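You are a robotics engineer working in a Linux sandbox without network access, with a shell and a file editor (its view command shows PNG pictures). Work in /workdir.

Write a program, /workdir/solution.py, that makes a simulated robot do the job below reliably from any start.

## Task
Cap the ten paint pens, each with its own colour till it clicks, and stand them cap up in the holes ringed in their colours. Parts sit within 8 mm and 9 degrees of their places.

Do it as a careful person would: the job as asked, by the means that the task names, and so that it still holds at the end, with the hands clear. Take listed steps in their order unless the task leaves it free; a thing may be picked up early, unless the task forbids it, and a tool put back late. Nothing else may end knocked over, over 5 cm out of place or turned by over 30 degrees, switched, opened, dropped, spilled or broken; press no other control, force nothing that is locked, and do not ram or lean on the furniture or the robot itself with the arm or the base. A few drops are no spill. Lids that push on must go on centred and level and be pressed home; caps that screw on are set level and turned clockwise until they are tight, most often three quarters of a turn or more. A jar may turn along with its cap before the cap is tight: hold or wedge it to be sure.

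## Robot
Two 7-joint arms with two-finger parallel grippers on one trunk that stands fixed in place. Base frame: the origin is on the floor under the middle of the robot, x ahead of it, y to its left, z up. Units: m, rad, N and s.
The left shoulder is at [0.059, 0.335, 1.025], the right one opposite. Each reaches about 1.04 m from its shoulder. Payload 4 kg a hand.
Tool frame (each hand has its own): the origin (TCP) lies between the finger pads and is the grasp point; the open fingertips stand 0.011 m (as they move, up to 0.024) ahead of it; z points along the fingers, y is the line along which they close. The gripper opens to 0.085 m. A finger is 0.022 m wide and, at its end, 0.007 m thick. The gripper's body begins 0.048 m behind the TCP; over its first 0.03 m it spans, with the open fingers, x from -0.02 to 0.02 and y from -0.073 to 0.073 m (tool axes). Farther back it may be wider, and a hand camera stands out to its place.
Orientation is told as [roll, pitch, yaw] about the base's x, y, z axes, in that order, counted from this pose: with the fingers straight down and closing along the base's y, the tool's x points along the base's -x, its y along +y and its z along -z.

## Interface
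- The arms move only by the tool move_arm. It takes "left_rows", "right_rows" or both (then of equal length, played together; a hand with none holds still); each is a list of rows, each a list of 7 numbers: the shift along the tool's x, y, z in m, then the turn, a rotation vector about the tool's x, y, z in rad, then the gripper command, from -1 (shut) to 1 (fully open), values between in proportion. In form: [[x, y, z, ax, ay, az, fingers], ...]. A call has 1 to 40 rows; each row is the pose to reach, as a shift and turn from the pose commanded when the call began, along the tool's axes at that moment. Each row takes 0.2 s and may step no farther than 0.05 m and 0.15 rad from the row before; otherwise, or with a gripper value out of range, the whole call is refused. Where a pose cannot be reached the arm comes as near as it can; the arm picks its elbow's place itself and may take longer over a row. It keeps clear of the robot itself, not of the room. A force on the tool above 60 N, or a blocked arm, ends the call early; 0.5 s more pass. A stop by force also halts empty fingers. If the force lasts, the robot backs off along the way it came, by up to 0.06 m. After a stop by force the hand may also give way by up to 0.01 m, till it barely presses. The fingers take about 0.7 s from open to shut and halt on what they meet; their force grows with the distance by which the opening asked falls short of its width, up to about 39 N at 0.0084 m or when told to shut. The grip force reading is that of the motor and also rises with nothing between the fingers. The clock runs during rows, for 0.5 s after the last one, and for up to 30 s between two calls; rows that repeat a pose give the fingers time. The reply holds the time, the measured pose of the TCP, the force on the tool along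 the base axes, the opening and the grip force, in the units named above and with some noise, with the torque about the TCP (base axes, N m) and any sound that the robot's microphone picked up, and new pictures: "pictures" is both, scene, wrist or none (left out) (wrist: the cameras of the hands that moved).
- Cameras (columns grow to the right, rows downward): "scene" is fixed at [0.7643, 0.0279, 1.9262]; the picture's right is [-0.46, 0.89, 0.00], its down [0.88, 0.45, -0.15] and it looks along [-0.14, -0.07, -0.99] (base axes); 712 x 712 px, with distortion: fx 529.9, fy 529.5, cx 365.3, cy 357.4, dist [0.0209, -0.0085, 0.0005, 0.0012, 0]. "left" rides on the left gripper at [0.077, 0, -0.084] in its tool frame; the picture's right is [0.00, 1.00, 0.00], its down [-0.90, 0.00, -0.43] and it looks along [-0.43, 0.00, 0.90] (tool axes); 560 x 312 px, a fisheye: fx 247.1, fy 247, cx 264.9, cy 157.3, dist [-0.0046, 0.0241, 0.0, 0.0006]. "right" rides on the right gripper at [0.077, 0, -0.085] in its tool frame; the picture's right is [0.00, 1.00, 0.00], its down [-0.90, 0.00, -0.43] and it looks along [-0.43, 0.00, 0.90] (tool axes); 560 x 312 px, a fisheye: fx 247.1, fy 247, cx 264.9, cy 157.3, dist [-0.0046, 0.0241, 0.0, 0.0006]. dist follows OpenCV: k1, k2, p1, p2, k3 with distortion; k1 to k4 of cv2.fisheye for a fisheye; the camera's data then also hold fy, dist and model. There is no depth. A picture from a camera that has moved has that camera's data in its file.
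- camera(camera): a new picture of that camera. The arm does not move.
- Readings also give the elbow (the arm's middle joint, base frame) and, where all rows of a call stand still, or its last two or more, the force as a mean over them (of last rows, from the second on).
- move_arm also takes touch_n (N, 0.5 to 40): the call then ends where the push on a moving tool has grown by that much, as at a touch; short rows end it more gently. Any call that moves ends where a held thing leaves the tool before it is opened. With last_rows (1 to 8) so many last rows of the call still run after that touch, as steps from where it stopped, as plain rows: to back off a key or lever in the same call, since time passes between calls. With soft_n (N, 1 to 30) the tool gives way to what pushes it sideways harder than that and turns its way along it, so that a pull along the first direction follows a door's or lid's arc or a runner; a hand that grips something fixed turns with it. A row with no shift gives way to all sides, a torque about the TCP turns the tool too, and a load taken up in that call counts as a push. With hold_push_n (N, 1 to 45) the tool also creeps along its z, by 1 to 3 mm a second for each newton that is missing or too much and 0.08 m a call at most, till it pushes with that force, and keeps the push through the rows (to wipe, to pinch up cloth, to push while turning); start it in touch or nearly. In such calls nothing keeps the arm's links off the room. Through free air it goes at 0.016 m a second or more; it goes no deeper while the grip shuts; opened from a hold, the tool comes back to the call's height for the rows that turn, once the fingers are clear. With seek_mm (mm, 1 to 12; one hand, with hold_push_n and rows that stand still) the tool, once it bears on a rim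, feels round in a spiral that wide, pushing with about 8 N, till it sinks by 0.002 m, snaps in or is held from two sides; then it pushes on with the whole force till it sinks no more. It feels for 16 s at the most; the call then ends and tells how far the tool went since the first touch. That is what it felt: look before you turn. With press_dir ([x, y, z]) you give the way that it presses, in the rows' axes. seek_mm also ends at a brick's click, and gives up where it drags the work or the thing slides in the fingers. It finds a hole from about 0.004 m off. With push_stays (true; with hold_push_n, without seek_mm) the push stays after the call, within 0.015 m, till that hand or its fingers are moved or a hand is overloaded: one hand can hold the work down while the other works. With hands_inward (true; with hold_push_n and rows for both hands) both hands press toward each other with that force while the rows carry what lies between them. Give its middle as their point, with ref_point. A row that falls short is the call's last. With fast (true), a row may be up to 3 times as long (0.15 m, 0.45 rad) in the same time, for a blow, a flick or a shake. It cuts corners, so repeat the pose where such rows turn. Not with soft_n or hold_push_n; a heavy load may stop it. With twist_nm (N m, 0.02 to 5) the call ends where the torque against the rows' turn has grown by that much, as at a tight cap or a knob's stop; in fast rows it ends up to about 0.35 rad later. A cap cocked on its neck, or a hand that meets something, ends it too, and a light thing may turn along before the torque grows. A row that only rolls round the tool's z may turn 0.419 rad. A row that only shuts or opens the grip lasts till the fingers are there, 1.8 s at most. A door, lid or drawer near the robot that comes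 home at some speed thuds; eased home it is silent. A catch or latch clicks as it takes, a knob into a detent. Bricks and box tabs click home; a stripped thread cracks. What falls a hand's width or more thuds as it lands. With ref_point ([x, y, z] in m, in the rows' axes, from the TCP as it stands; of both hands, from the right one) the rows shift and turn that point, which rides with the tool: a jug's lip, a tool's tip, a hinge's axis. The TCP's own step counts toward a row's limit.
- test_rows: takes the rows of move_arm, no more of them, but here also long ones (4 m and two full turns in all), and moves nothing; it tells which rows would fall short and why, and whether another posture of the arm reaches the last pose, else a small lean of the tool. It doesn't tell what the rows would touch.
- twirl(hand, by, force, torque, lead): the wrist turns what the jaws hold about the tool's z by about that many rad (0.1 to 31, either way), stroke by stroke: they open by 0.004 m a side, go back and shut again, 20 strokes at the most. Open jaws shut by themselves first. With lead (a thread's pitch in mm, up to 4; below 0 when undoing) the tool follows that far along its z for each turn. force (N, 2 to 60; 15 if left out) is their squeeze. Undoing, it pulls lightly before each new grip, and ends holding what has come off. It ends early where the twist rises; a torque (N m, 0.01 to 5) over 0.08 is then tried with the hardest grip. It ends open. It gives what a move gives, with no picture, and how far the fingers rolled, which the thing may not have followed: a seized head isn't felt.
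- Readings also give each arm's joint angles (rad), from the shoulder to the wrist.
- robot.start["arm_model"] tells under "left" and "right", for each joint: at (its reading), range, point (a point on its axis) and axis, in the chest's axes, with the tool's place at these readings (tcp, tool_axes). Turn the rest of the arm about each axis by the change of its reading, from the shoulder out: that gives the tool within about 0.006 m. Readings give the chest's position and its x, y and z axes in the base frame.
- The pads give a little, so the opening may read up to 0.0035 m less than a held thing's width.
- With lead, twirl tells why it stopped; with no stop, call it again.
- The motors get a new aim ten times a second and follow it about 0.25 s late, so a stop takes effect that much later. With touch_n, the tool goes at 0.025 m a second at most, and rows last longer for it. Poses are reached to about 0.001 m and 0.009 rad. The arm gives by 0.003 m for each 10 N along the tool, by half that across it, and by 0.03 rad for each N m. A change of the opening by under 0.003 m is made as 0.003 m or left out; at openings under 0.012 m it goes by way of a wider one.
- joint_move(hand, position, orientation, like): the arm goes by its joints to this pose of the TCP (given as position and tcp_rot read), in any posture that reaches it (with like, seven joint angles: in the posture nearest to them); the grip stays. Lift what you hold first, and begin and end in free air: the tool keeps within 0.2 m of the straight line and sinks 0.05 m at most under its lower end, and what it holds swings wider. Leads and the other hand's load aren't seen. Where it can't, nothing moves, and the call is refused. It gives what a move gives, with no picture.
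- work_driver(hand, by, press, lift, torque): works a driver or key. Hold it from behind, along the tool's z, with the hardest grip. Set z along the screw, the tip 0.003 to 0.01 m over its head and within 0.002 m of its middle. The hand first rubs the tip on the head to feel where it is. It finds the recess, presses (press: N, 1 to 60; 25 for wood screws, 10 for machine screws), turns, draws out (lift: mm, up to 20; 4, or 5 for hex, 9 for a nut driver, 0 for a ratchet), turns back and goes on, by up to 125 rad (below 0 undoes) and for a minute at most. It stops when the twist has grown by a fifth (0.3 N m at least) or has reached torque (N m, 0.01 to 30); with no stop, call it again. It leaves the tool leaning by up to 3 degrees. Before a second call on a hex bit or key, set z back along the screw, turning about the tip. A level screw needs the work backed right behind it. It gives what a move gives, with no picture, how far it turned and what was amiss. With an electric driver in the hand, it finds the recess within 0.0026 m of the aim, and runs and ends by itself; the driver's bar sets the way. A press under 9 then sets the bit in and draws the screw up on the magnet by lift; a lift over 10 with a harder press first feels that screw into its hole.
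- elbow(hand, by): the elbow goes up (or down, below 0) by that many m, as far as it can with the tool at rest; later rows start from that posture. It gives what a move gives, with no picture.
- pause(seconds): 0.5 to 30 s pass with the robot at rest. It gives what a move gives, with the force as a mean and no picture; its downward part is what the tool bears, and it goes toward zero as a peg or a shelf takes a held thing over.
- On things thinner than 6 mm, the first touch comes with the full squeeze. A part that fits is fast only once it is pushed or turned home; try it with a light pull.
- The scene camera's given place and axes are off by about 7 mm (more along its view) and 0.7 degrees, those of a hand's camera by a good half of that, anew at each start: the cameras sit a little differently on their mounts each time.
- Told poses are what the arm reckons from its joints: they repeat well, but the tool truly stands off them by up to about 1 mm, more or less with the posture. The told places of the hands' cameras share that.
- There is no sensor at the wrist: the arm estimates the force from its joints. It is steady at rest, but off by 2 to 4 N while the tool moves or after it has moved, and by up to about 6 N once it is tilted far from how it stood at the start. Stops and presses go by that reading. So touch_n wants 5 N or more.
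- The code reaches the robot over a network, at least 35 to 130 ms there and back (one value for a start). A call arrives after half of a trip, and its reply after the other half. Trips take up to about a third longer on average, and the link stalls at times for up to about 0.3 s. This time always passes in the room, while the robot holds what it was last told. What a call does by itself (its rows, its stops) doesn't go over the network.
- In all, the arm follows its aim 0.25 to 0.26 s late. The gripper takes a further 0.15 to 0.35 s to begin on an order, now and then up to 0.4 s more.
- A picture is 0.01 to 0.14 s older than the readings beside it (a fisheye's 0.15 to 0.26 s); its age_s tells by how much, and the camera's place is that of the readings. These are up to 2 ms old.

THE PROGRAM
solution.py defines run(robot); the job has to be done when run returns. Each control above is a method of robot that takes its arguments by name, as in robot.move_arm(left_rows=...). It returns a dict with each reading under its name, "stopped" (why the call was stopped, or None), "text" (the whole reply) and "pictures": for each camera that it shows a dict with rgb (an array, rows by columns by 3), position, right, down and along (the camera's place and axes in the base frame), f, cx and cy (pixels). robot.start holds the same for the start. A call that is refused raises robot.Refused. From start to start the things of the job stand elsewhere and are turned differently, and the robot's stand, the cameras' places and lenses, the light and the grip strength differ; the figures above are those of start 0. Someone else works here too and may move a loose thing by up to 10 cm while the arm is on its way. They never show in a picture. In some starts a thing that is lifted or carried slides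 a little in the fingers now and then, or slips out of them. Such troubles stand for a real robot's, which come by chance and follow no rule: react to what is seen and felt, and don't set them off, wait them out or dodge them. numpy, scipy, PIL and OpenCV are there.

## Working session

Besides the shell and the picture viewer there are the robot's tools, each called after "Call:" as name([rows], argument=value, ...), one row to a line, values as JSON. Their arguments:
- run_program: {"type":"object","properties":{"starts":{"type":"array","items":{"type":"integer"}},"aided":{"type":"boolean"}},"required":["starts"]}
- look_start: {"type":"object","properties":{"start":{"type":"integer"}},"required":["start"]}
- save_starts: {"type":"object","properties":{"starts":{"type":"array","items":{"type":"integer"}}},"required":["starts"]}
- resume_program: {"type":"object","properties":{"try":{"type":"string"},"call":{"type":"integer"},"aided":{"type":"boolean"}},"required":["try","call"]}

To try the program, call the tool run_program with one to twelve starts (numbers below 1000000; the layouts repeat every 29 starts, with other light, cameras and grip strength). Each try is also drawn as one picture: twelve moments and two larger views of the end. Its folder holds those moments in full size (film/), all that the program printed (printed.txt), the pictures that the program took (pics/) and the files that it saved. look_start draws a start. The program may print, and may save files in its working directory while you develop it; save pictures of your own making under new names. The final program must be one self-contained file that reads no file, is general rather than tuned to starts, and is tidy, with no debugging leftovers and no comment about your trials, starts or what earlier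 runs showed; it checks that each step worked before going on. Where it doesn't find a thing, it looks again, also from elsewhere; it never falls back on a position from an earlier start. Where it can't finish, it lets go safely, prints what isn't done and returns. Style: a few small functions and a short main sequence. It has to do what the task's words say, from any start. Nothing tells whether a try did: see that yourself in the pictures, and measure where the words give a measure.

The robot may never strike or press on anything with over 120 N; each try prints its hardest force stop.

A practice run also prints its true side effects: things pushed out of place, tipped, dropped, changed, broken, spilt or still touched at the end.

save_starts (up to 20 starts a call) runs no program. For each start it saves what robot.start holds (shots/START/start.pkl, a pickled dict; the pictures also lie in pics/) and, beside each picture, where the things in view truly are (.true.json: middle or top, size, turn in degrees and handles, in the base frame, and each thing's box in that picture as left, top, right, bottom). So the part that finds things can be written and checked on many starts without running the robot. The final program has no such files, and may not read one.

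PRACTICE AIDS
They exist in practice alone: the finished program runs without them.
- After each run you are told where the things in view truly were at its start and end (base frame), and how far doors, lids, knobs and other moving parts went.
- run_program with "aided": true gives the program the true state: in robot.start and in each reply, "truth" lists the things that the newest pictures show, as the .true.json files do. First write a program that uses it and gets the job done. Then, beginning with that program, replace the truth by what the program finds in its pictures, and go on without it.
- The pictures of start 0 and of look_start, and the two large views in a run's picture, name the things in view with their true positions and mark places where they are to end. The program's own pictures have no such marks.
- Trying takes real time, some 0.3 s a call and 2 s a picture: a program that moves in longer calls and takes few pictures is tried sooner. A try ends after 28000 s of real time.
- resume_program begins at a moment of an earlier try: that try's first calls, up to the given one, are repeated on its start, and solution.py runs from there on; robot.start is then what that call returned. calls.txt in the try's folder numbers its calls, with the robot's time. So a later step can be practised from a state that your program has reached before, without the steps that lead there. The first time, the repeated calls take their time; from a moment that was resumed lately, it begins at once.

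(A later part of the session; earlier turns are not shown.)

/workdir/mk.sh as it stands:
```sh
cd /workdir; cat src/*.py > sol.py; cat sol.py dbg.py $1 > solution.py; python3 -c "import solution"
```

```bash
cd /workdir && cat src/f_job.py
```

```text
# ---------------------------------------------------------------- the job

class Job:
    def __init__(self, robot):
        self.rig, self.headings = Rig(robot), itertools.cycle((0, -25, 15))
        self.table = Table(front_edge([View(robot.start['pictures'][hand.name], hand) for hand in self.rig.hands]))

    def loads(self):
        return [hand.load for hand in self.rig.hands if hand.load]

    def travel(self, goals):
        """Takes the hands to their goals; a hand with no goal waits at its side of the table."""
        goals = {hand: goals.get(hand, aim((self.table.edge + 0.15, 0.42 * hand.side, 1.0), 0, tilt=15)) for hand in self.rig.hands}
        for unwind in (any(hand.joints[5] < 0 for hand in goals), True):
            self.rig.unwind() if unwind else self.rig.lift_elbows()
            for routes in plan_routes(goals, self.table):
                if not (short := self.rig.falling_short(routes)):
                    return self.rig.go(routes)
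        for hand in short:
            hand.shunned.append(goals[hand])
        raise Setback(f'the {short[0].name} hand cannot reach its goal')

    def table_views(self, *hands):
        pieces = [piece for load in self.loads() for piece in load.pieces()]
        return [view.without(pieces, 3) for view in self.rig.look(*hands)]

    def survey(self):
        """Pictures of the whole work area, each time from other places."""
        views, heading = [], next(self.headings)
        for x, y in ((0.02, 0.38), (0.12, 0.18), (0.23, 0.36)):
            poses = {hand: aim((self.table.edge + x, y * hand.side, TABLE_Z), 0.25, heading * hand.side, 20) for hand in self.rig.hands}
            self.travel({hand: hand.raised(pose, SAFE_Z if hand.load else 0) for hand, pose in poses.items()})
            views += self.table_views(*self.rig.hands)
        return views

    def prepare(self):
        """Calibrates both cameras on the stand's rings and finds everything."""
        stand = self.table.stand
        for _ in range(4):
            overview = self.survey()
            stand.pose = slide(stand, self.table.guesses(stand, overview, *self.table.strip())[0], overview, 0.004)[0]
            views = []
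            for distance, tilt, twist in ((0.13, 38, -85), (0.19, 42, 0), (0.13, 38, 85)):
                self.travel({hand: aim(stand.pose[:3, 3], distance, -70 * hand.side, tilt, twist * hand.side) for hand in self.rig.hands})
                views += self.rig.look(*self.rig.hands)
            if solve_mounts(self.rig.hands, views + overview, stand):
                self.table.find_all(overview)
                return
        raise Setback('the stand was not seen well enough to calibrate the cameras')

    def locate(self, thing):
        """Looks again, from other places and farther round, while the thing is lost."""
        for margin in (0.05, 0.1, 0.15):
            if thing.pose is None:
                self.table.find_all(self.survey(), self.loads(), margin)
        if thing.pose is None:
            raise Setback(f'{thing} is not to be seen')

    def sight_grip(self, hand, thing, station):
        """Hovers over a thing till a fresh picture confirms the planned grip."""
        hand.opening, seen = 0.036, False
        for _ in range(4):
            cost, grip, opening = plan_pick(hand, thing, self.table, station)
            hover = grip @ shift(z=-HOVER)
            if seen and offset(hand.pose, hover, 0.045, 0.5) < 1:
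                return grip, opening
            self.travel({hand: hover})
            self.table.refresh(thing, self.table_views(hand), self.loads())
            seen = True
        raise Setback(f'no steady view of {thing}')

    def pick(self, hand, thing, station=0.0):
        self.locate(thing)
        self.locate(self.table.stand)
        grip, hand.opening = self.sight_grip(hand, thing, station)
        self.rig.go({hand: [grip @ shift(z=-0.05), grip @ shift(z=-0.022)]})
        self.rig.move({hand: [grip]}, touch_n=8)
        if norm(hand.pose[:3, 3] - grip[:3, 3]) < 0.007:
            self.rig.fingers(hand, 0)
            if 0.011 < hand.width < 0.019:
                hand.take(thing, thing.pose)
                self.rig.move({hand: [shift(z=0.02) @ hand.pose, shift(z=0.02) @ hand.pose @ shift(z=-0.06)]}, settle=1)
                if hand.width > 2 * (CAP_R if thing.kind == 'cap' else PEN_R) - 0.0012:
                    return
                self.put_down(hand)
                raise Setback(f'{thing} was held by the fingertips only and is laid in the open')
            self.rig.fingers(hand, 0.024)
        self.rig.move({hand: [hand.pose @ shift(z=-HOVER)]})
        raise self.table.lose(thing, 'was missed')

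    def release(self, hand, opening, retreat):
        hand.load = None
        self.rig.fingers(hand, opening)
        self.rig.move({hand: [hand.pose @ shift(z=-retreat)]}, settle=1)

    def put_down(self, hand):
        """Lays the load on a free patch of cloth; a pen that is held by its end changes hands first."""
        load = hand.load
        if load.kind == 'capped pen' and abs(hand.hold[2, 0]) > 0.5 and attempt(self.hand_over, hand, holds_across(-0.012, -0.03)):
            hand = self.rig.other(hand)
        if hand.load:
            pose = plan_laying(hand, self.table)
            self.travel({hand: shift(z=0.08) @ pose})
            self.rig.go({hand: [shift(z=0.03) @ pose]})
            self.rig.move({hand: [shift(z=-0.002) @ pose]}, touch_n=7)
            load.pose = self.table.settled(load)
            self.release(hand, 0.028, HOVER)

    def check_holds(self, views):
        """Measures how each load sits in its fingers; it may have slid or swivelled there."""
        for hand in self.rig.hands:
            if hand.load:
                pose, match = fit_held(hand, views)
                hand.load.match = match
                if match < 0.22:
                    raise Setback(f'{hand.load} does not show in the {hand.name} hand')
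                hand.take(hand.load, pose)

    def meet(self, holder, second, holds):
        """Brings the hands together and measures their loads; returns second's roll about the pen and its hold."""
        pen, show, roll, hold = plan_meeting(holder, second, holds, (np.clip(self.table.edge + 0.16, 0.64, 0.7), 0, 1.02))
        self.travel({holder: pen @ inv(holder.hold), second: pen @ show})
        self.check_holds(self.rig.look(holder, second))
        return roll, hold

    def line_up(self, holder, second, pose):
        """Brings the second hand from beside the meeting place to pose."""
        self.rig.go({second: [beside(holder.pose, pose), pose]})

    def hand_over(self, giver, holds):
        pen, taker = giver.load, self.rig.other(giver)
        taker.opening = 0.044
        roll, hold = self.meet(giver, taker, holds)
        grip = pen.pose @ turn('x', roll) @ inv(hold)
        self.line_up(giver, taker, grip @ shift(z=-0.04))
        self.rig.move({taker: [grip]}, settle=1)
        self.rig.fingers(taker, 0)
        if not 0.012 < taker.width < 0.021:
            self.release(taker, 0.044, HOVER)
            raise Setback(f'the {taker.name} hand missed {pen}')
        taker.take(pen, pen.pose)
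        self.release(giver, 0.032, HOVER)

    def push_home(self, hand, home, pen):
        """Feels the cap onto the pen and pushes, harder each time, till it clicks. Returns how far short it stays."""
        inward = -pen.pose[:3, 0]
        for push in (0.026, 0.038, 0.050):
            reply = self.rig.move({hand: [place(0.014 * inward) @ home]}, touch_n=9)
            short = (home[:3, 3] - hand.pose[:3, 3]) @ inward
            if 'snap' not in str(reply.get('heard')):
                if not reply['stopped'] or short > 0.012:
                    break
                depths = [*np.arange(0.006, push, 0.006), push, push, push / 2, 0.002]
                reply = self.rig.move({hand: [place(depth * inward) @ hand.pose for depth in depths]})
            if 'snap' in str(reply.get('heard')):
                return None
        return short

    def press_cap(self, pen_hand, cap_hand):
        pen, cap = pen_hand.load, cap_hand.load
        roll, _ = self.meet(pen_hand, cap_hand, [cap_hand.hold @ shift(x=-CAP_SEAT)])
        home, outward = pen.pose @ turn('x', roll) @ shift(x=CAP_SEAT) @ inv(cap_hand.hold), pen.pose[:3, 0]
        self.line_up(pen_hand, cap_hand, place(0.045 * outward) @ home)
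        short = self.push_home(cap_hand, home, pen)
        if short is not None:
            self.rig.move({cap_hand: [place(0.06 * outward) @ home]})
            if short > 0.028:  # the nib met the closed end
                cap_hand.take(cap, cap.pose @ turn('y', 180))
            raise Setback(f'{cap} did not click; it stopped {short * 1000:.0f} mm short')
        pen.kind = 'capped pen'
        del self.table.caps[pen.colour]
        self.release(cap_hand, 0.032, HOVER)

    def stand_pen(self, hand):
        pen, watcher, table = hand.load, self.rig.other(hand), self.table
        self.locate(table.stand)
        for _ in range(3):
            grip = plan_standing(hand, hand.hold, table, pen.colour)[1]
            seat = table.seat(pen.colour)
            self.travel({hand: shift(z=seat[2, 3] + 0.145 - (grip @ hand.hold)[2, 3]) @ grip,
                         watcher: plan_watch(watcher, seat[:3, 3] - (0, 0, PEN_HALF - HOLE_DEPTH), hand, grip)})
            self.check_holds(views := self.rig.look(watcher, hand))
            table.recheck(table.stand, [view.without(pen.pieces(), 2) for view in views])
            if norm(table.seat(pen.colour)[:2, 3] - pen.pose[:2, 3]) < 0.02:
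                break
        grip = plan_standing(hand, hand.hold, table, pen.colour)[1]
        short = (grip @ hand.hold)[2, 3] - table.seat(pen.colour)[2, 3]
        above = shift(z=HOLE_DEPTH + 0.012 - short) @ grip
        self.rig.go({hand: [shift(z=0.145 - short) @ grip, above]})
        self.rig.move({hand: [shift(z=-0.006) @ grip]}, touch_n=7)
        if pen.pose[2, 3] - table.seat(pen.colour)[2, 3] > HOLE_DEPTH - 0.012:
            self.rig.move({hand: [shift(z=0.13) @ hand.pose]})
            raise Setback(f'{pen} missed its hole')
        self.release(hand, 0.026, 0.06)
        table.stood.append(pen.colour)
        pen.pose = table.seat(pen.colour)
        pen.match = fit(pen.parts()[-1:], pen.pose, self.rig.look(watcher, hand), (0.002, 0.002, 0.002, 0, 0.03, 0.03))[1]
        if pen.match < 0.2:
            self.rig.move({hand: [shift(z=0.06) @ hand.pose]})
            table.stood.remove(pen.colour)
            raise table.lose(pen, 'does not stand in its hole')

    def easiest(self, thing, station=0.0):
        """The cost of picking a thing up with the better hand, and that hand."""
        return min(((plan_pick(hand, thing, self.table, station)[0], hand) for hand in self.rig.hands), key=lambda plan: plan[0])

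    def fetch_pen(self, hand, pen):
        other = self.rig.other(hand)
        if self.rig.holder(pen) is None:
            self.locate(pen)
            if plan_pick(hand, pen, self.table, -0.012)[0] < plan_pick(other, pen, self.table, -0.033)[0] + 2:
                self.pick(hand, pen, -0.012)
            else:
                if other.load:
                    self.put_down(other)
                self.pick(other, pen, -0.033)
        if other.load is pen:
            self.hand_over(other, holds_across(0.004, -0.045))

    def check_mouth(self, hand):
        """Sees whether the end of the held cap that faces the camera is the dark mouth or the closed end."""
        cap, view = hand.load, self.rig.look(hand)[0]
        pose, _ = fit(cap.parts(), cap.pose, [view], (0.002, 0.0005, 0.002, 0, 0.03, 0.005))
        end = np.sign((inv(pose) @ view.pose[:, 3])[0]) * CAP_HALF
        inside, rim = np.log(view.sample(view.rgb, apply(pose, rod((end, 0.004), (end, 0.007))).reshape(2, -1, 3)).sum(-1) + 10)
        cap.dark = np.percentile(rim - inside, 35), 0
        if abs(hand.hold[2, 0]) < 0.7 and (np.percentile(rim - inside, 35) > 0.09) == (end > 0):
            hand.take(cap, cap.pose @ turn('y', 180))

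    def cap_pen(self, pen, cap):
        self.locate(cap)
        cap_hand = self.rig.holder(cap) or self.easiest(cap)[1]
        pen_hand = self.rig.other(cap_hand)
        self.fetch_pen(pen_hand, pen)
        if cap_hand.load is None:
            self.pick(cap_hand, cap)
            self.check_mouth(cap_hand)
        self.press_cap(pen_hand, cap_hand)

    def regrip(self, pen):
        """Passes a capped pen between the hands till one has it by the cap in a way that can stand it."""
        tops = [hold_at(0.057, 0.009, 90 - tilt) for tilt in (0, 15, 25, 35, 45, 55)]
        for _ in range(3):
            holder = self.rig.holder(pen)
            if plan_standing(holder, holder.hold, self.table, pen.colour)[0] < 8:
                return holder
            costs = {hand: [plan_standing(hand, hold, self.table, pen.colour)[0] for hold in tops] for hand in self.rig.hands}
            taker = self.rig.other(holder)
            if min(costs[taker]) < max(5, min(costs[holder])):
                self.hand_over(holder, [tops[np.argmin(costs[taker])]])
            else:
                self.hand_over(holder, holds_across(0.018, 0.004, -0.045))
        raise Setback(f'found no grip to stand {pen}')

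    def finish_pen(self, colour):
        """Takes one pen from whatever state it is in to its hole."""
        pen = self.table.pens[colour]
        for hand in self.rig.hands:
            if hand.load and hand.load.colour != colour:
                self.put_down(hand)
            elif hand.load:
                hand.shunned.append(hand.pose)
        if pen.kind == 'pen':
            self.cap_pen(pen, self.table.caps[colour])
        elif self.rig.holder(pen) is None:
            self.locate(pen)
            self.pick(self.easiest(pen, -0.012)[1], pen, -0.012)
        self.stand_pen(self.regrip(pen))
        for hand in self.rig.hands:
            hand.shunned.clear()

    def difficulty(self, colour):
        """Low where the cap is easy to take, or where standing pens would later be in the way."""
        things = [thing for thing in (self.table.pens[colour], self.table.caps.get(colour)) if thing]
        if any(thing.pose is None for thing in [*things, self.table.stand]):
            return np.inf
        holes = apply(self.table.stand.pose, np.array(list(HOLES.values())))
        room = min(norm(holes[:, :2] - thing.pose[:2, 3], axis=1).min() for thing in things)
        return self.easiest(things[-1])[0] + 40 * min(room, 0.15)

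    def let_go(self):
        """Lays down whatever is held and parks the hands."""
        for hand in self.rig.hands:
            if hand.load:
                self.put_down(hand)
        self.travel({})
```

```bash
cd /workdir && bash mk.sh && echo ok
```

```text
ok
```

Call:
run_program(starts=[0,2,3,4,8,9,10,12], aided=true)

```text
start 0: the program ran to its end; ended at 925 s after 1103 calls; force stops 0; side effects: none; picture: runs/013_start0/film.png
truly, at the start (base frame, m): pen stand middle [0.689, -0.026, 0.781], turned 40.0 degrees; red paint pen middle [0.673, 0.255, 0.781], turned -90.0 degrees; orange paint pen middle [0.673, -0.221, 0.781], turned -90.0 degrees; yellow paint pen middle [0.673, 0.323, 0.781], turned -90.0 degrees; green paint pen middle [0.673, 0.187, 0.781], turned -90.0 degrees; teal paint pen middle [0.673, -0.289, 0.781], turned -90.0 degrees; blue paint pen middle [0.673, -0.255, 0.781], turned -90.0 degrees; purple paint pen middle [0.673, 0.289, 0.781], turned -90.0 degrees; pink paint pen middle [0.673, -0.187, 0.781], turned -90.0 degrees; brown paint pen middle [0.673, -0.323, 0.781], turned -90.0 degrees; black paint pen middle [0.673, 0.221, 0.781], turned -90.0 degrees; red pen cap middle [0.609, -0.445, 0.768], turned 49.0 degrees; orange pen cap middle [0.75, -0.507, 0.768], turned 29.0 degrees; yellow pen cap middle [0.567, 0.359, 0.768], turned -147.0 degrees; green pen cap middle [0.783, -0.18, 0.768], turned -161.0 degrees; teal pen cap middle [0.565, 0.429, 0.768], turned 119.0 degrees
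truly, at the end (base frame, m): pen stand middle [0.689, -0.026, 0.781], turned 40.0 degrees; red paint pen middle [0.612, -0.061, 0.834], turned -114.0 degrees; orange paint pen middle [0.648, -0.031, 0.834], turned -122.0 degrees; yellow paint pen middle [0.623, -0.538, 0.768], turned -70.0 degrees; green paint pen middle [0.719, 0.029, 0.834], turned -131.0 degrees; teal paint pen middle [0.754, 0.057, 0.834], turned -29.0 degrees; blue paint pen middle [0.673, -0.254, 0.781], turned -90.0 degrees; purple paint pen middle [0.661, -0.081, 0.834], turned -132.0 degrees; pink paint pen middle [0.696, -0.052, 0.834], turned -29.0 degrees; brown paint pen middle [0.673, -0.322, 0.781], turned -90.0 degrees; black paint pen middle [0.767, 0.008, 0.834], turned -20.0 degrees; red pen cap middle [0.612, -0.061, 0.885], turned -171.0 degrees; orange pen cap middle [0.648, -0.031, 0.885], turned 127.0 degrees; yellow pen cap middle [0.67, -0.521, 0.768], turned -70.0 degrees; green pen cap middle [0.719, 0.029, 0.885], turned -98.0 degrees; teal pen cap middle [0.754, 0.057, 0.885], turned 57.0 degrees
used: it found no way there; nothing moved
Setback: a move was refused: it found no way there; nothing moved
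Setback: a move was refused: it found no way there; nothing moved
Setback: a move was refused: it found no way there; nothing moved
Setback: a move was refused: it found no way there; nothing moved
Setback: a move was refused: it found no way there; nothing moved
Setback: a move was refused: it found no way there; nothing moved
Setback: a move was refused: it found no way there; nothing moved
Setback: a move was refused: it found no way there; nothing moved
Setback: a move was refused: it found no way there; nothing moved
Setback: a move was refused: it found no way there; nothing moved
Setback: a move was refused: it found no way there; nothing moved
Setback: a move was refused: it found no way there; nothing moved
Setback: a move was refused: it found no way there; nothing moved
Setback: a move was refused: it found no way there; nothing moved
Setback: a move was refused: it found no way there; nothing moved
Setback: a move was refused: it found no way there; nothing moved
Setback: a move was refused: it found no way there; nothing moved
Setback: a move was refused: it found no way there; nothing moved
Setback: a move was refused: it found no way there; nothing moved
Setback: a move was refused: it found no way there; nothing moved
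Setback: a move was refused: it found no way there; nothing moved
Setback: a move was refused: it found no way there; nothing moved
Setback: a move was refused: it found no way there; nothing moved
Setback: a move was refused: it found no way there; nothing moved
Setback: a move was refused: it found no way there; nothing moved
Setback: a move was refused: it found no way there; nothing moved
Setback: a move was refused: it found no way there; nothing moved
Setback: a move was refused: it found no way there; nothing moved
Setback: a move was refused: it found no way there; nothing moved
Setback: a move was refused: it found no way there; nothing moved
Setback: a move was refused: it found no way there; nothing moved
Setback: a move was refused: it found no way there; nothing moved
Setback: a move was refused: it found no way there; nothing moved
Setback: a move was refused: it found no way there; nothing moved
Setback: a move was refused: it found no way there; nothing moved
Setback: a move was refused: it found no way there; nothing moved
Setback: the green cap slipped from the right hand
Not done: yellow, blue, brown

start 2: the program ran to its end; ended at 1125 s after 2251 calls; force stops 0; side effects: pen blue cap is still touched; picture: runs/013_start2/film.png
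truly, at the start (base frame, m): pen stand middle [0.706, -0.013, 0.783], turned 144.0 degrees; red paint pen middle [0.673, 0.205, 0.781], turned -90.0 degrees; orange paint pen middle [0.673, -0.271, 0.781], turned -90.0 degrees; yellow paint pen middle [0.673, 0.273, 0.781], turned -90.0 degrees; green paint pen middle [0.673, 0.137, 0.781], turned -90.0 degrees; teal paint pen middle [0.673, -0.339, 0.781], turned -90.0 degrees; blue paint pen middle [0.673, -0.305, 0.781], turned -90.0 degrees; purple paint pen middle [0.673, 0.239, 0.781], turned -90.0 degrees; pink paint pen middle [0.673, -0.237, 0.781], turned -90.0 degrees; brown paint pen middle [0.673, -0.373, 0.781], turned -90.0 degrees; black paint pen middle [0.673, 0.171, 0.781], turned -90.0 degrees; red pen cap middle [0.576, -0.332, 0.768], turned -1.0 degrees; orange pen cap middle [0.568, -0.475, 0.768], turned 166.0 degrees; yellow pen cap middle [0.776, 0.249, 0.768], turned 179.0 degrees; green pen cap middle [0.749, -0.485, 0.768], turned 93.0 degrees; teal pen cap middle [0.611, 0.313, 0.786], turned -90.0 degrees
truly, at the end (base frame, m): pen stand middle [0.706, -0.013, 0.783], turned 144.0 degrees; red paint pen middle [0.673, 0.204, 0.781], turned -90.0 degrees; orange paint pen middle [0.673, -0.272, 0.781], turned -90.0 degrees; yellow paint pen middle [0.673, 0.272, 0.781], turned -90.0 degrees; green paint pen middle [0.673, 0.136, 0.781], turned -90.0 degrees; teal paint pen middle [0.669, -0.142, 0.767], turned -70.0 degrees; blue paint pen middle [0.351, 0.88, 1.093], turned 66.0 degrees; purple paint pen middle [0.673, 0.238, 0.781], turned -90.0 degrees; pink paint pen middle [0.673, -0.238, 0.781], turned -90.0 degrees; brown paint pen middle [0.612, 0.54, 0.767], turned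 -110.0 degrees; black paint pen middle [0.654, 0.053, 0.835], turned -12.0 degrees; red pen cap middle [0.576, -0.332, 0.768], turned -1.0 degrees; orange pen cap middle [0.568, -0.475, 0.768], turned 166.0 degrees; yellow pen cap middle [0.776, 0.249, 0.768], turned 179.0 degrees; green pen cap middle [0.749, -0.485, 0.768], turned 93.0 degrees; teal pen cap middle [0.612, -0.078, 0.78], turned -128.0 degrees
ove was refused: it found no way there; nothing moved
Setback: a move was refused: it found no way there; nothing moved
Setback: a move was refused: it found no way there; nothing moved
Setback: a move was refused: it found no way there; nothing moved
Setback: a move was refused: it found no way there; nothing moved
Setback: a move was refused: it found no way there; nothing moved
Setback: a move was refused: it found no way there; nothing moved
Setback: a move was refused: it found no way there; nothing moved
Setback: a move was refused: it found no way there; nothing moved
Setback: a move was refused: it found no way there; nothing moved
Setback: a move was refused: it found no way there; nothing moved
Setback: a move was refused: it found no way there; nothing moved
Setback: a move was refused: it found no way there; nothing moved
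Setback: a move was refused: it found no way there; nothing moved
Setback: a move was refused: it found no way there; nothing moved
Setback: a move was refused: it found no way there; nothing moved
Setback: a move was refused: it found no way there; nothing moved
Setback: a move was refused: it found no way there; nothing moved
Setback: a move was refused: it found no way there; nothing moved
Setback: a move was refused: it found no way there; nothing moved
Setback: a move was refused: it found no way there; nothing moved
Setback: a move was refused: it found no way there; nothing moved
Setback: a move was refused: it found no way there; nothing moved
Setback: a move was refused: it found no way there; nothing moved
Setback: a move was refused: it found no way there; nothing moved
Setback: a move was refused: it found no way there; nothing moved
Setback: a move was refused: it found no way there; nothing moved
Setback: a move was refused: it found no way there; nothing moved
Setback: a move was refused: it found no way there; nothing moved
Setback: a move was refused: it found no way there; nothing moved
Setback: a move was refused: it found no way there; nothing moved
Setback: a move was refused: it found no way there; nothing moved
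Setback: a move was refused: it found no way there; nothing moved
Setback: a move was refused: it found no way there; nothing moved
Setback: a move was refused: it found no way there; nothing moved
Setback: a move was refused: it found no way there; nothing moved
Setback: a move was refused: it found no way there; nothing moved
Not done: red, orange, yellow, green, teal, blue, purple, pink, brown

start 3: the program ran to its end; ended at 1438 s after 1485 calls; force stops 0; side effects: pen yellow is still touched; picture: runs/013_start3/film.png
truly, at the start (base frame, m): pen stand middle [0.618, -0.005, 0.783], turned -21.0 degrees; red paint pen middle [0.551, 0.243, 0.781], turned -90.0 degrees; orange paint pen middle [0.573, -0.221, 0.781], turned -90.0 degrees; yellow paint pen middle [0.551, 0.311, 0.781], turned -90.0 degrees; green paint pen middle [0.551, 0.175, 0.781], turned -90.0 degrees; teal paint pen middle [0.573, -0.289, 0.781], turned -90.0 degrees; blue paint pen middle [0.573, -0.255, 0.781], turned -90.0 degrees; purple paint pen middle [0.551, 0.277, 0.781], turned -90.0 degrees; pink paint pen middle [0.573, -0.187, 0.781], turned -90.0 degrees; brown paint pen middle [0.573, -0.323, 0.781], turned -90.0 degrees; black paint pen middle [0.551, 0.209, 0.781], turned -90.0 degrees; red pen cap middle [0.476, -0.367, 0.768], turned 0.0 degrees; orange pen cap middle [0.709, -0.315, 0.768], turned -174.0 degrees; yellow pen cap middle [0.561, 0.388, 0.774], turned -45.0 degrees; green pen cap middle [0.556, -0.36, 0.774], turned 13.0 degrees; teal pen cap middle [0.483, 0.433, 0.768], turned -96.0 degrees
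truly, at the end (base frame, m): pen stand middle [0.618, -0.005, 0.783], turned -21.0 degrees; red paint pen middle [0.522, -0.123, 0.768], turned -110.0 degrees; orange paint pen middle [0.593, 0.029, 0.835], turned -92.0 degrees; yellow paint pen middle [0.434, -0.755, 1.081], turned 145.0 degrees; green paint pen middle [0.679, -0.004, 0.836], turned -29.0 degrees; teal paint pen middle [0.722, -0.021, 0.837], turned -22.0 degrees; blue paint pen middle [0.655, -0.52, 0.768], turned -70.0 degrees; purple paint pen middle [0.556, -0.005, 0.835], turned -112.0 degrees; pink paint pen middle [0.598, -0.023, 0.835], turned -122.0 degrees; brown paint pen middle [0.654, 0.521, 0.768], turned -110.0 degrees; black paint pen middle [0.685, -0.056, 0.836], turned -33.0 degrees; red pen cap middle [0.486, -0.366, 0.768], turned 2.0 degrees; orange pen cap middle [0.592, 0.029, 0.886], turned -4.0 degrees; yellow pen cap middle [0.401, -0.74, 1.046], turned -138.0 degrees; green pen cap middle [0.678, -0.004, 0.887], turned -119.0 degrees; teal pen cap middle [0.721, -0.021, 0.888], turned -116.0 degrees
y there; nothing moved
Setback: a move was refused: it found no way there; nothing moved
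Setback: a move was refused: it found no way there; nothing moved
Setback: a move was refused: it found no way there; nothing moved
Setback: a move was refused: it found no way there; nothing moved
Setback: a move was refused: it found no way there; nothing moved
Setback: a move was refused: it found no way there; nothing moved
Setback: a move was refused: it found no way there; nothing moved
Setback: a move was refused: it found no way there; nothing moved
Setback: a move was refused: it found no way there; nothing moved
Setback: a move was refused: it found no way there; nothing moved
Setback: a move was refused: it found no way there; nothing moved
Setback: a move was refused: it found no way there; nothing moved
Setback: a move was refused: it found no way there; nothing moved
Setback: a move was refused: it found no way there; nothing moved
Setback: a move was refused: it found no way there; nothing moved
Setback: a move was refused: it found no way there; nothing moved
Setback: a move was refused: it found no way there; nothing moved
Setback: a move was refused: it found no way there; nothing moved
Setback: a move was refused: it found no way there; nothing moved
Setback: a move was refused: it found no way there; nothing moved
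Setback: a move was refused: it found no way there; nothing moved
Setback: a move was refused: it found no way there; nothing moved
Setback: a move was refused: it found no way there; nothing moved
Setback: a move was refused: it found no way there; nothing moved
Setback: a move was refused: it found no way there; nothing moved
Setback: a move was refused: it found no way there; nothing moved
Setback: a move was refused: it found no way there; nothing moved
Setback: a move was refused: it found no way there; nothing moved
Setback: a move was refused: it found no way there; nothing moved
Setback: a move was refused: it found no way there; nothing moved
Setback: a move was refused: it found no way there; nothing moved
Setback: a move was refused: it found no way there; nothing moved
Setback: a move was refused: it found no way there; nothing moved
Setback: a move was refused: it found no way there; nothing moved
Setback: a move was refused: it found no way there; nothing moved
Setback: a move was refused: it found no way there; nothing moved
Setback: a move was refused: it found no way there; nothing moved
Not done: red, yellow, blue, brown

start 4: the program ran to its end; ended at 1162 s after 1679 calls; force stops 0; side effects: pen yellow is still touched; picture: runs/013_start4/film.png
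truly, at the start (base frame, m): pen stand middle [0.636, -0.036, 0.781], turned 3.0 degrees; red paint pen middle [0.604, 0.296, 0.781], turned -90.0 degrees; orange paint pen middle [0.629, -0.199, 0.781], turned -84.0 degrees; yellow paint pen middle [0.604, 0.364, 0.781], turned -90.0 degrees; green paint pen middle [0.605, 0.228, 0.781], turned -90.0 degrees; teal paint pen middle [0.636, -0.267, 0.781], turned -84.0 degrees; blue paint pen middle [0.633, -0.233, 0.781], turned -84.0 degrees; purple paint pen middle [0.604, 0.33, 0.781], turned -90.0 degrees; pink paint pen middle [0.625, -0.165, 0.781], turned -84.0 degrees; brown paint pen middle [0.64, -0.301, 0.781], turned -84.0 degrees; black paint pen middle [0.605, 0.262, 0.781], turned -90.0 degrees; red pen cap middle [0.525, -0.224, 0.768], turned -7.0 degrees; orange pen cap middle [0.595, -0.489, 0.768], turned -121.0 degrees; yellow pen cap middle [0.678, 0.436, 0.774], turned -16.0 degrees; green pen cap middle [0.717, -0.366, 0.774], turned -13.0 degrees; teal pen cap middle [0.542, 0.403, 0.786], turned -90.0 degrees
truly, at the end (base frame, m): pen stand middle [0.636, -0.036, 0.781], turned 3.0 degrees; red paint pen middle [0.604, 0.297, 0.781], turned -90.0 degrees; orange paint pen middle [0.68, 0.101, 0.768], turned -110.0 degrees; yellow paint pen middle [0.443, -0.742, 1.079], turned 149.0 degrees; green paint pen middle [0.699, 0.54, 0.768], turned -110.0 degrees; teal paint pen middle [0.738, -0.007, 0.834], turned -4.0 degrees; blue paint pen middle [0.535, -0.065, 0.834], turned 13.0 degrees; purple paint pen middle [0.566, 0.54, 0.767], turned -110.0 degrees; pink paint pen middle [0.627, -0.06, 0.834], turned 14.0 degrees; brown paint pen middle [0.64, -0.299, 0.781], turned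 -84.0 degrees; black paint pen middle [0.719, -0.054, 0.834], turned -36.0 degrees; red pen cap middle [0.525, -0.224, 0.768], turned -7.0 degrees; orange pen cap middle [0.728, 0.083, 0.768], turned -109.0 degrees; yellow pen cap middle [0.412, -0.727, 1.042], turned -127.0 degrees; green pen cap middle [0.746, 0.523, 0.768], turned -109.0 degrees; teal pen cap middle [0.738, -0.007, 0.885], turned -90.0 degrees
moved
Setback: a move was refused: it found no way there; nothing moved
Setback: a move was refused: it found no way there; nothing moved
Setback: a move was refused: it found no way there; nothing moved
Setback: a move was refused: it found no way there; nothing moved
Setback: a move was refused: it found no way there; nothing moved
Setback: a move was refused: it found no way there; nothing moved
Setback: a move was refused: it found no way there; nothing moved
Setback: a move was refused: it found no way there; nothing moved
Setback: a move was refused: it found no way there; nothing moved
Setback: a move was refused: it found no way there; nothing moved
Setback: a move was refused: it found no way there; nothing moved
Setback: a move was refused: it found no way there; nothing moved
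Setback: a move was refused: it found no way there; nothing moved
Setback: a move was refused: it found no way there; nothing moved
Setback: a move was refused: it found no way there; nothing moved
Setback: a move was refused: it found no way there; nothing moved
Setback: a move was refused: it found no way there; nothing moved
Setback: a move was refused: it found no way there; nothing moved
Setback: a move was refused: it found no way there; nothing moved
Setback: a move was refused: it found no way there; nothing moved
Setback: a move was refused: it found no way there; nothing moved
Setback: a move was refused: it found no way there; nothing moved
Setback: a move was refused: it found no way there; nothing moved
Setback: a move was refused: it found no way there; nothing moved
Setback: a move was refused: it found no way there; nothing moved
Setback: a move was refused: it found no way there; nothing moved
Setback: a move was refused: it found no way there; nothing moved
Setback: a move was refused: it found no way there; nothing moved
Setback: a move was refused: it found no way there; nothing moved
Setback: a move was refused: it found no way there; nothing moved
Setback: a move was refused: it found no way there; nothing moved
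Setback: a move was refused: it found no way there; nothing moved
Setback: a move was refused: it found no way there; nothing moved
Setback: a move was refused: it found no way there; nothing moved
Setback: a move was refused: it found no way there; nothing moved
Setback: a move was refused: it found no way there; nothing moved
Setback: a move was refused: it found no way there; nothing moved
Not done: red, orange, yellow, green, purple, brown

start 8: the program ran to its end; ended at 1282 s after 1421 calls; force stops 0; side effects: pen red is still touched; picture: runs/013_start8/film.png
truly, at the start (base frame, m): pen stand middle [0.628, -0.065, 0.781], turned 20.0 degrees; red paint pen middle [0.623, 0.255, 0.781], turned -90.0 degrees; orange paint pen middle [0.623, -0.221, 0.781], turned -90.0 degrees; yellow paint pen middle [0.623, 0.323, 0.781], turned -90.0 degrees; green paint pen middle [0.623, 0.187, 0.781], turned -90.0 degrees; teal paint pen middle [0.623, -0.289, 0.781], turned -90.0 degrees; blue paint pen middle [0.623, -0.255, 0.781], turned -90.0 degrees; purple paint pen middle [0.623, 0.289, 0.781], turned -90.0 degrees; pink paint pen middle [0.623, -0.187, 0.781], turned -90.0 degrees; brown paint pen middle [0.623, -0.323, 0.781], turned -90.0 degrees; black paint pen middle [0.623, 0.221, 0.781], turned -90.0 degrees; red pen cap middle [0.561, -0.363, 0.786], turned -90.0 degrees; orange pen cap middle [0.727, -0.319, 0.768], turned -4.0 degrees; yellow pen cap middle [0.609, 0.409, 0.774], turned 78.0 degrees; green pen cap middle [0.752, -0.189, 0.768], turned 178.0 degrees; teal pen cap middle [0.526, 0.353, 0.768], turned -1.0 degrees
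truly, at the end (base frame, m): pen stand middle [0.628, -0.065, 0.781], turned 20.0 degrees; red paint pen middle [0.664, 0.45, 1.089], turned 75.0 degrees; orange paint pen middle [0.588, -0.056, 0.834], turned -84.0 degrees; yellow paint pen middle [0.631, -0.039, 0.834], turned -100.0 degrees; green paint pen middle [0.675, -0.025, 0.834], turned -124.0 degrees; teal paint pen middle [0.718, -0.01, 0.834], turned -34.0 degrees; blue paint pen middle [0.54, -0.122, 0.834], turned -165.0 degrees; purple paint pen middle [0.582, -0.107, 0.834], turned -67.0 degrees; pink paint pen middle [0.626, -0.091, 0.834], turned -82.0 degrees; brown paint pen middle [0.668, -0.076, 0.834], turned -137.0 degrees; black paint pen middle [0.712, -0.058, 0.834], turned -13.0 degrees; red pen cap middle [0.616, 0.449, 1.075], turned -80.0 degrees; orange pen cap middle [0.588, -0.056, 0.885], turned 16.0 degrees; yellow pen cap middle [0.631, -0.039, 0.885], turned 87.0 degrees; green pen cap middle [0.675, -0.025, 0.885], turned 133.0 degrees; teal pen cap middle [0.718, -0.01, 0.885], turned -29.0 degrees
 there; nothing moved
Setback: a move was refused: it found no way there; nothing moved
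Setback: a move was refused: it found no way there; nothing moved
Setback: a move was refused: it found no way there; nothing moved
Setback: a move was refused: it found no way there; nothing moved
Setback: a move was refused: it found no way there; nothing moved
Setback: a move was refused: it found no way there; nothing moved
Setback: a move was refused: it found no way there; nothing moved
Setback: a move was refused: it found no way there; nothing moved
Setback: a move was refused: it found no way there; nothing moved
Setback: a move was refused: it found no way there; nothing moved
Setback: a move was refused: it found no way there; nothing moved
Setback: a move was refused: it found no way there; nothing moved
Setback: a move was refused: it found no way there; nothing moved
Setback: the teal cap slipped from the left hand
Setback: the teal cap was held by the fingertips only and is laid in the open
Setback: a move was refused: it found no way there; nothing moved
Setback: a move was refused: it found no way there; nothing moved
Setback: the orange cap was held by the fingertips only and is laid in the open
Setback: the black cap was held by the fingertips only and is laid in the open
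Setback: a move was refused: it found no way there; nothing moved
Setback: a move was refused: it found no way there; nothing moved
Setback: a move was refused: it found no way there; nothing moved
Setback: a move was refused: it found no way there; nothing moved
Setback: the red cap did not click; it stopped -9 mm short
Setback: the red cap did not click; it stopped -12 mm short
Setback: the red cap did not click; it stopped 13 mm short
Setback: the red cap did not click; it stopped -15 mm short
Setback: the blue cap did not click; it stopped -9 mm short
Setback: the red cap was missed
Setback: a move was refused: it found no way there; nothing moved
Setback: a move was refused: it found no way there; nothing moved
Setback: a move was refused: it found no way there; nothing moved
Setback: a move was refused: it found no way there; nothing moved
Setback: a move was refused: it found no way there; nothing moved
Setback: a move was refused: it found no way there; nothing moved
Setback: a move was refused: it found no way there; nothing moved
Setback: a move was refused: it found no way there; nothing moved
Setback: a move was refused: it found no way there; nothing moved
Not done: red

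start 9: the program ran to its end; ended at 1208 s after 1272 calls; force stops 0; side effects: none; picture: runs/013_start9/film.png
truly, at the start (base frame, m): pen stand middle [0.577, 0.053, 0.781], turned 24.0 degrees; red paint pen middle [0.586, 0.33, 0.781], turned -92.0 degrees; orange paint pen middle [0.573, -0.121, 0.781], turned -90.0 degrees; yellow paint pen middle [0.588, 0.398, 0.781], turned -92.0 degrees; green paint pen middle [0.584, 0.262, 0.781], turned -92.0 degrees; teal paint pen middle [0.573, -0.189, 0.781], turned -90.0 degrees; blue paint pen middle [0.573, -0.155, 0.781], turned -90.0 degrees; purple paint pen middle [0.587, 0.364, 0.781], turned -92.0 degrees; pink paint pen middle [0.573, -0.087, 0.781], turned -90.0 degrees; brown paint pen middle [0.573, -0.223, 0.781], turned -90.0 degrees; black paint pen middle [0.585, 0.296, 0.781], turned -92.0 degrees; red pen cap middle [0.471, -0.216, 0.768], turned 171.0 degrees; orange pen cap middle [0.606, -0.335, 0.768], turned 90.0 degrees; yellow pen cap middle [0.59, 0.476, 0.774], turned 51.0 degrees; green pen cap middle [0.474, -0.084, 0.768], turned 174.0 degrees; teal pen cap middle [0.468, 0.397, 0.768], turned 170.0 degrees
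truly, at the end (base frame, m): pen stand middle [0.577, 0.053, 0.781], turned 24.0 degrees; red paint pen middle [0.493, 0.041, 0.834], turned -104.0 degrees; orange paint pen middle [0.536, 0.059, 0.834], turned -94.0 degrees; yellow paint pen middle [0.579, 0.078, 0.834], turned -151.0 degrees; green paint pen middle [0.62, 0.096, 0.834], turned -88.0 degrees; teal paint pen middle [0.662, 0.114, 0.834], turned -51.0 degrees; blue paint pen middle [0.491, -0.01, 0.834], turned -93.0 degrees; purple paint pen middle [0.534, 0.008, 0.834], turned -92.0 degrees; pink paint pen middle [0.577, 0.026, 0.834], turned -75.0 degrees; brown paint pen middle [0.617, 0.045, 0.834], turned -136.0 degrees; black paint pen middle [0.661, 0.064, 0.834], turned -77.0 degrees; red pen cap middle [0.493, 0.041, 0.885], turned -171.0 degrees; orange pen cap middle [0.536, 0.059, 0.885], turned 175.0 degrees; yellow pen cap middle [0.579, 0.078, 0.885], turned 91.0 degrees; green pen cap middle [0.62, 0.096, 0.885], turned -139.0 degrees; teal pen cap middle [0.662, 0.114, 0.885], turned 23.0 degrees
: it found no way there; nothing moved
Setback: a move was refused: it found no way there; nothing moved
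Setback: a move was refused: it found no way there; nothing moved
Setback: a move was refused: it found no way there; nothing moved
Setback: a move was refused: it found no way there; nothing moved
Setback: a move was refused: it found no way there; nothing moved
Setback: a move was refused: it found no way there; nothing moved
Setback: a move was refused: it found no way there; nothing moved
Setback: a move was refused: it found no way there; nothing moved
Setback: a move was refused: it found no way there; nothing moved
Setback: a move was refused: it found no way there; nothing moved
Setback: a move was refused: it found no way there; nothing moved
Setback: a move was refused: it found no way there; nothing moved
Setback: a move was refused: it found no way there; nothing moved
Setback: a move was refused: it found no way there; nothing moved
Setback: a move was refused: it found no way there; nothing moved
Setback: a move was refused: it found no way there; nothing moved
Setback: a move was refused: it found no way there; nothing moved
Setback: a move was refused: it found no way there; nothing moved
Setback: a move was refused: it found no way there; nothing moved
Setback: a move was refused: it found no way there; nothing moved
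Setback: a move was refused: it found no way there; nothing moved
Setback: a move was refused: it found no way there; nothing moved
Setback: a move was refused: it found no way there; nothing moved
Setback: a move was refused: it found no way there; nothing moved
Setback: a move was refused: it found no way there; nothing moved
Setback: a move was refused: it found no way there; nothing moved
Setback: a move was refused: it found no way there; nothing moved
Setback: a move was refused: it found no way there; nothing moved
Setback: a move was refused: it found no way there; nothing moved
Setback: a move was refused: it found no way there; nothing moved
Setback: a move was refused: it found no way there; nothing moved
Setback: the orange cap slipped from the right hand
Setback: a move was refused: it found no way there; nothing moved
Setback: a move was refused: it found no way there; nothing moved
Setback: a move was refused: it found no way there; nothing moved
Setback: a move was refused: it found no way there; nothing moved
Setback: the left hand missed the red capped pen
All ten pens are capped and stand in their holes.

start 10: the program ran to its end; ended at 695 s after 1396 calls; force stops 0; side effects: pen purple is still touched; picture: runs/013_start10/film.png
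truly, at the start (base frame, m): pen stand middle [0.785, 0.046, 0.781], turned -94.0 degrees; red paint pen middle [0.723, 0.305, 0.781], turned -90.0 degrees; orange paint pen middle [0.742, -0.174, 0.781], turned -85.0 degrees; yellow paint pen middle [0.723, 0.373, 0.781], turned -90.0 degrees; green paint pen middle [0.723, 0.237, 0.781], turned -90.0 degrees; teal paint pen middle [0.747, -0.242, 0.781], turned -85.0 degrees; blue paint pen middle [0.744, -0.208, 0.781], turned -85.0 degrees; purple paint pen middle [0.723, 0.339, 0.781], turned -90.0 degrees; pink paint pen middle [0.739, -0.141, 0.781], turned -85.0 degrees; brown paint pen middle [0.75, -0.276, 0.781], turned -85.0 degrees; black paint pen middle [0.723, 0.271, 0.781], turned -90.0 degrees; red pen cap middle [0.65, -0.287, 0.768], turned 6.0 degrees; orange pen cap middle [0.803, -0.315, 0.774], turned 33.0 degrees; yellow pen cap middle [0.602, 0.338, 0.768], turned -176.0 degrees; green pen cap middle [0.626, -0.382, 0.768], turned 176.0 degrees; teal pen cap middle [0.626, 0.51, 0.768], turned 33.0 degrees
truly, at the end (base frame, m): pen stand middle [0.785, 0.046, 0.781], turned -94.0 degrees; red paint pen middle [0.723, 0.304, 0.781], turned -90.0 degrees; orange paint pen middle [0.742, -0.174, 0.781], turned -85.0 degrees; yellow paint pen middle [0.723, 0.372, 0.781], turned -90.0 degrees; green paint pen middle [0.805, -0.013, 0.834], turned -151.0 degrees; teal paint pen middle [0.801, -0.057, 0.834], turned 0.0 degrees; blue paint pen middle [0.744, -0.208, 0.781], turned -85.0 degrees; purple paint pen middle [0.329, 0.883, 1.086], turned 75.0 degrees; pink paint pen middle [0.763, 0.058, 0.834], turned 5.0 degrees; brown paint pen middle [0.75, -0.275, 0.781], turned -85.0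 degrees; black paint pen middle [0.723, 0.27, 0.781], turned -90.0 degrees; red pen cap middle [0.65, -0.287, 0.768], turned 6.0 degrees; orange pen cap middle [0.803, -0.315, 0.774], turned 33.0 degrees; yellow pen cap middle [0.602, 0.338, 0.768], turned -176.0 degrees; green pen cap middle [0.805, -0.013, 0.885], turned 116.0 degrees; teal pen cap middle [0.801, -0.057, 0.885], turned 85.0 degrees
Setback: a move was refused: it found no way there; nothing moved
Setback: a move was refused: it found no way there; nothing moved
Setback: a move was refused: it found no way there; nothing moved
Setback: a move was refused: it found no way there; nothing moved
Setback: a move was refused: it found no way there; nothing moved
Setback: a move was refused: it found no way there; nothing moved
Setback: a move was refused: it found no way there; nothing moved
Setback: a move was refused: it found no way there; nothing moved
Setback: a move was refused: it found no way there; nothing moved
Setback: a move was refused: it found no way there; nothing moved
Setback: a move was refused: it found no way there; nothing moved
Setback: a move was refused: it found no way there; nothing moved
Setback: a move was refused: it found no way there; nothing moved
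Setback: a move was refused: it found no way there; nothing moved
Setback: a move was refused: it found no way there; nothing moved
Setback: a move was refused: it found no way there; nothing moved
Setback: a move was refused: it found no way there; nothing moved
Setback: a move was refused: it found no way there; nothing moved
Setback: a move was refused: it found no way there; nothing moved
Setback: a move was refused: it found no way there; nothing moved
Setback: a move was refused: it found no way there; nothing moved
Setback: a move was refused: it found no way there; nothing moved
Setback: a move was refused: it found no way there; nothing moved
Setback: a move was refused: it found no way there; nothing moved
Setback: a move was refused: it found no way there; nothing moved
Setback: a move was refused: it found no way there; nothing moved
Setback: a move was refused: it found no way there; nothing moved
Setback: a move was refused: it found no way there; nothing moved
Setback: a move was refused: it found no way there; nothing moved
Setback: a move was refused: it found no way there; nothing moved
Setback: a move was refused: it found no way there; nothing moved
Setback: a move was refused: it found no way there; nothing moved
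Setback: a move was refused: it found no way there; nothing moved
Setback: a move was refused: it found no way there; nothing moved
Setback: a move was refused: it found no way there; nothing moved
Setback: a move was refused: it found no way there; nothing moved
Setback: a move was refused: it found no way there; nothing moved
Not done: red, orange, yellow, blue, purple, brown, black

start 12: the program ran to its end; ended at 1099 s after 1542 calls; force stops 0; side effects: pen pink is still touched; picture: runs/013_start12/film.png
truly, at the start (base frame, m): pen stand middle [0.655, 0.076, 0.783], turned -175.0 degrees; red paint pen middle [0.623, 0.285, 0.781], turned -90.0 degrees; orange paint pen middle [0.623, -0.171, 0.781], turned -90.0 degrees; yellow paint pen middle [0.623, 0.353, 0.781], turned -90.0 degrees; green paint pen middle [0.623, 0.217, 0.781], turned -90.0 degrees; teal paint pen middle [0.623, -0.239, 0.781], turned -90.0 degrees; blue paint pen middle [0.623, -0.205, 0.781], turned -90.0 degrees; purple paint pen middle [0.623, 0.319, 0.781], turned -90.0 degrees; pink paint pen middle [0.623, -0.137, 0.781], turned -90.0 degrees; brown paint pen middle [0.623, -0.273, 0.781], turned -90.0 degrees; black paint pen middle [0.623, 0.251, 0.781], turned -90.0 degrees; red pen cap middle [0.577, -0.399, 0.768], turned -100.0 degrees; orange pen cap middle [0.724, -0.271, 0.768], turned -179.0 degrees; yellow pen cap middle [0.635, 0.485, 0.768], turned 117.0 degrees; green pen cap middle [0.625, -0.313, 0.786], turned -90.0 degrees; teal pen cap middle [0.561, 0.393, 0.786], turned -90.0 degrees
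truly, at the end (base frame, m): pen stand middle [0.655, 0.076, 0.783], turned -175.0 degrees; red paint pen middle [0.661, -0.056, 0.768], turned -110.0 degrees; orange paint pen middle [0.623, -0.172, 0.781], turned -90.0 degrees; yellow paint pen middle [0.619, 0.542, 0.824], turned 80.0 degrees; green paint pen middle [0.599, 0.049, 0.835], turned -125.0 degrees; teal paint pen middle [0.665, -0.481, 0.768], turned -70.0 degrees; blue paint pen middle [0.755, 0.108, 0.837], turned 16.0 degrees; purple paint pen middle [0.71, 0.104, 0.836], turned -80.0 degrees; pink paint pen middle [0.431, 0.752, 1.087], turned 56.0 degrees; brown paint pen middle [0.619, 0.096, 0.835], turned -102.0 degrees; black paint pen middle [0.698, -0.539, 0.767], turned -70.0 degrees; red pen cap middle [0.709, -0.073, 0.768], turned -110.0 degrees; orange pen cap middle [0.724, -0.271, 0.768], turned -179.0 degrees; yellow pen cap middle [0.619, 0.542, 0.875], turned -79.0 degrees; green pen cap middle [0.598, 0.049, 0.886], turned -5.0 degrees; teal pen cap middle [0.698, 0.518, 0.78], turned -90.0 degrees
ng moved
Setback: a move was refused: it found no way there; nothing moved
Setback: a move was refused: it found no way there; nothing moved
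Setback: a move was refused: it found no way there; nothing moved
Setback: a move was refused: it found no way there; nothing moved
Setback: a move was refused: it found no way there; nothing moved
Setback: a move was refused: it found no way there; nothing moved
Setback: a move was refused: it found no way there; nothing moved
Setback: a move was refused: it found no way there; nothing moved
Setback: a move was refused: it found no way there; nothing moved
Setback: a move was refused: it found no way there; nothing moved
Setback: a move was refused: it found no way there; nothing moved
Setback: a move was refused: it found no way there; nothing moved
Setback: a move was refused: it found no way there; nothing moved
Setback: a move was refused: it found no way there; nothing moved
Setback: a move was refused: it found no way there; nothing moved
Setback: a move was refused: it found no way there; nothing moved
Setback: a move was refused: it found no way there; nothing moved
Setback: a move was refused: it found no way there; nothing moved
Setback: a move was refused: it found no way there; nothing moved
Setback: a move was refused: it found no way there; nothing moved
Setback: a move was refused: it found no way there; nothing moved
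Setback: a move was refused: it found no way there; nothing moved
Setback: a move was refused: it found no way there; nothing moved
Setback: a move was refused: it found no way there; nothing moved
Setback: a move was refused: it found no way there; nothing moved
Setback: a move was refused: it found no way there; nothing moved
Setback: a move was refused: it found no way there; nothing moved
Setback: a move was refused: it found no way there; nothing moved
Setback: a move was refused: it found no way there; nothing moved
Setback: a move was refused: it found no way there; nothing moved
Setback: a move was refused: it found no way there; nothing moved
Setback: a move was refused: it found no way there; nothing moved
Setback: a move was refused: it found no way there; nothing moved
Setback: a move was refused: it found no way there; nothing moved
Setback: a move was refused: it found no way there; nothing moved
Setback: a move was refused: it found no way there; nothing moved
Setback: a move was refused: it found no way there; nothing moved
Not done: red, orange, yellow, teal, pink, black
```

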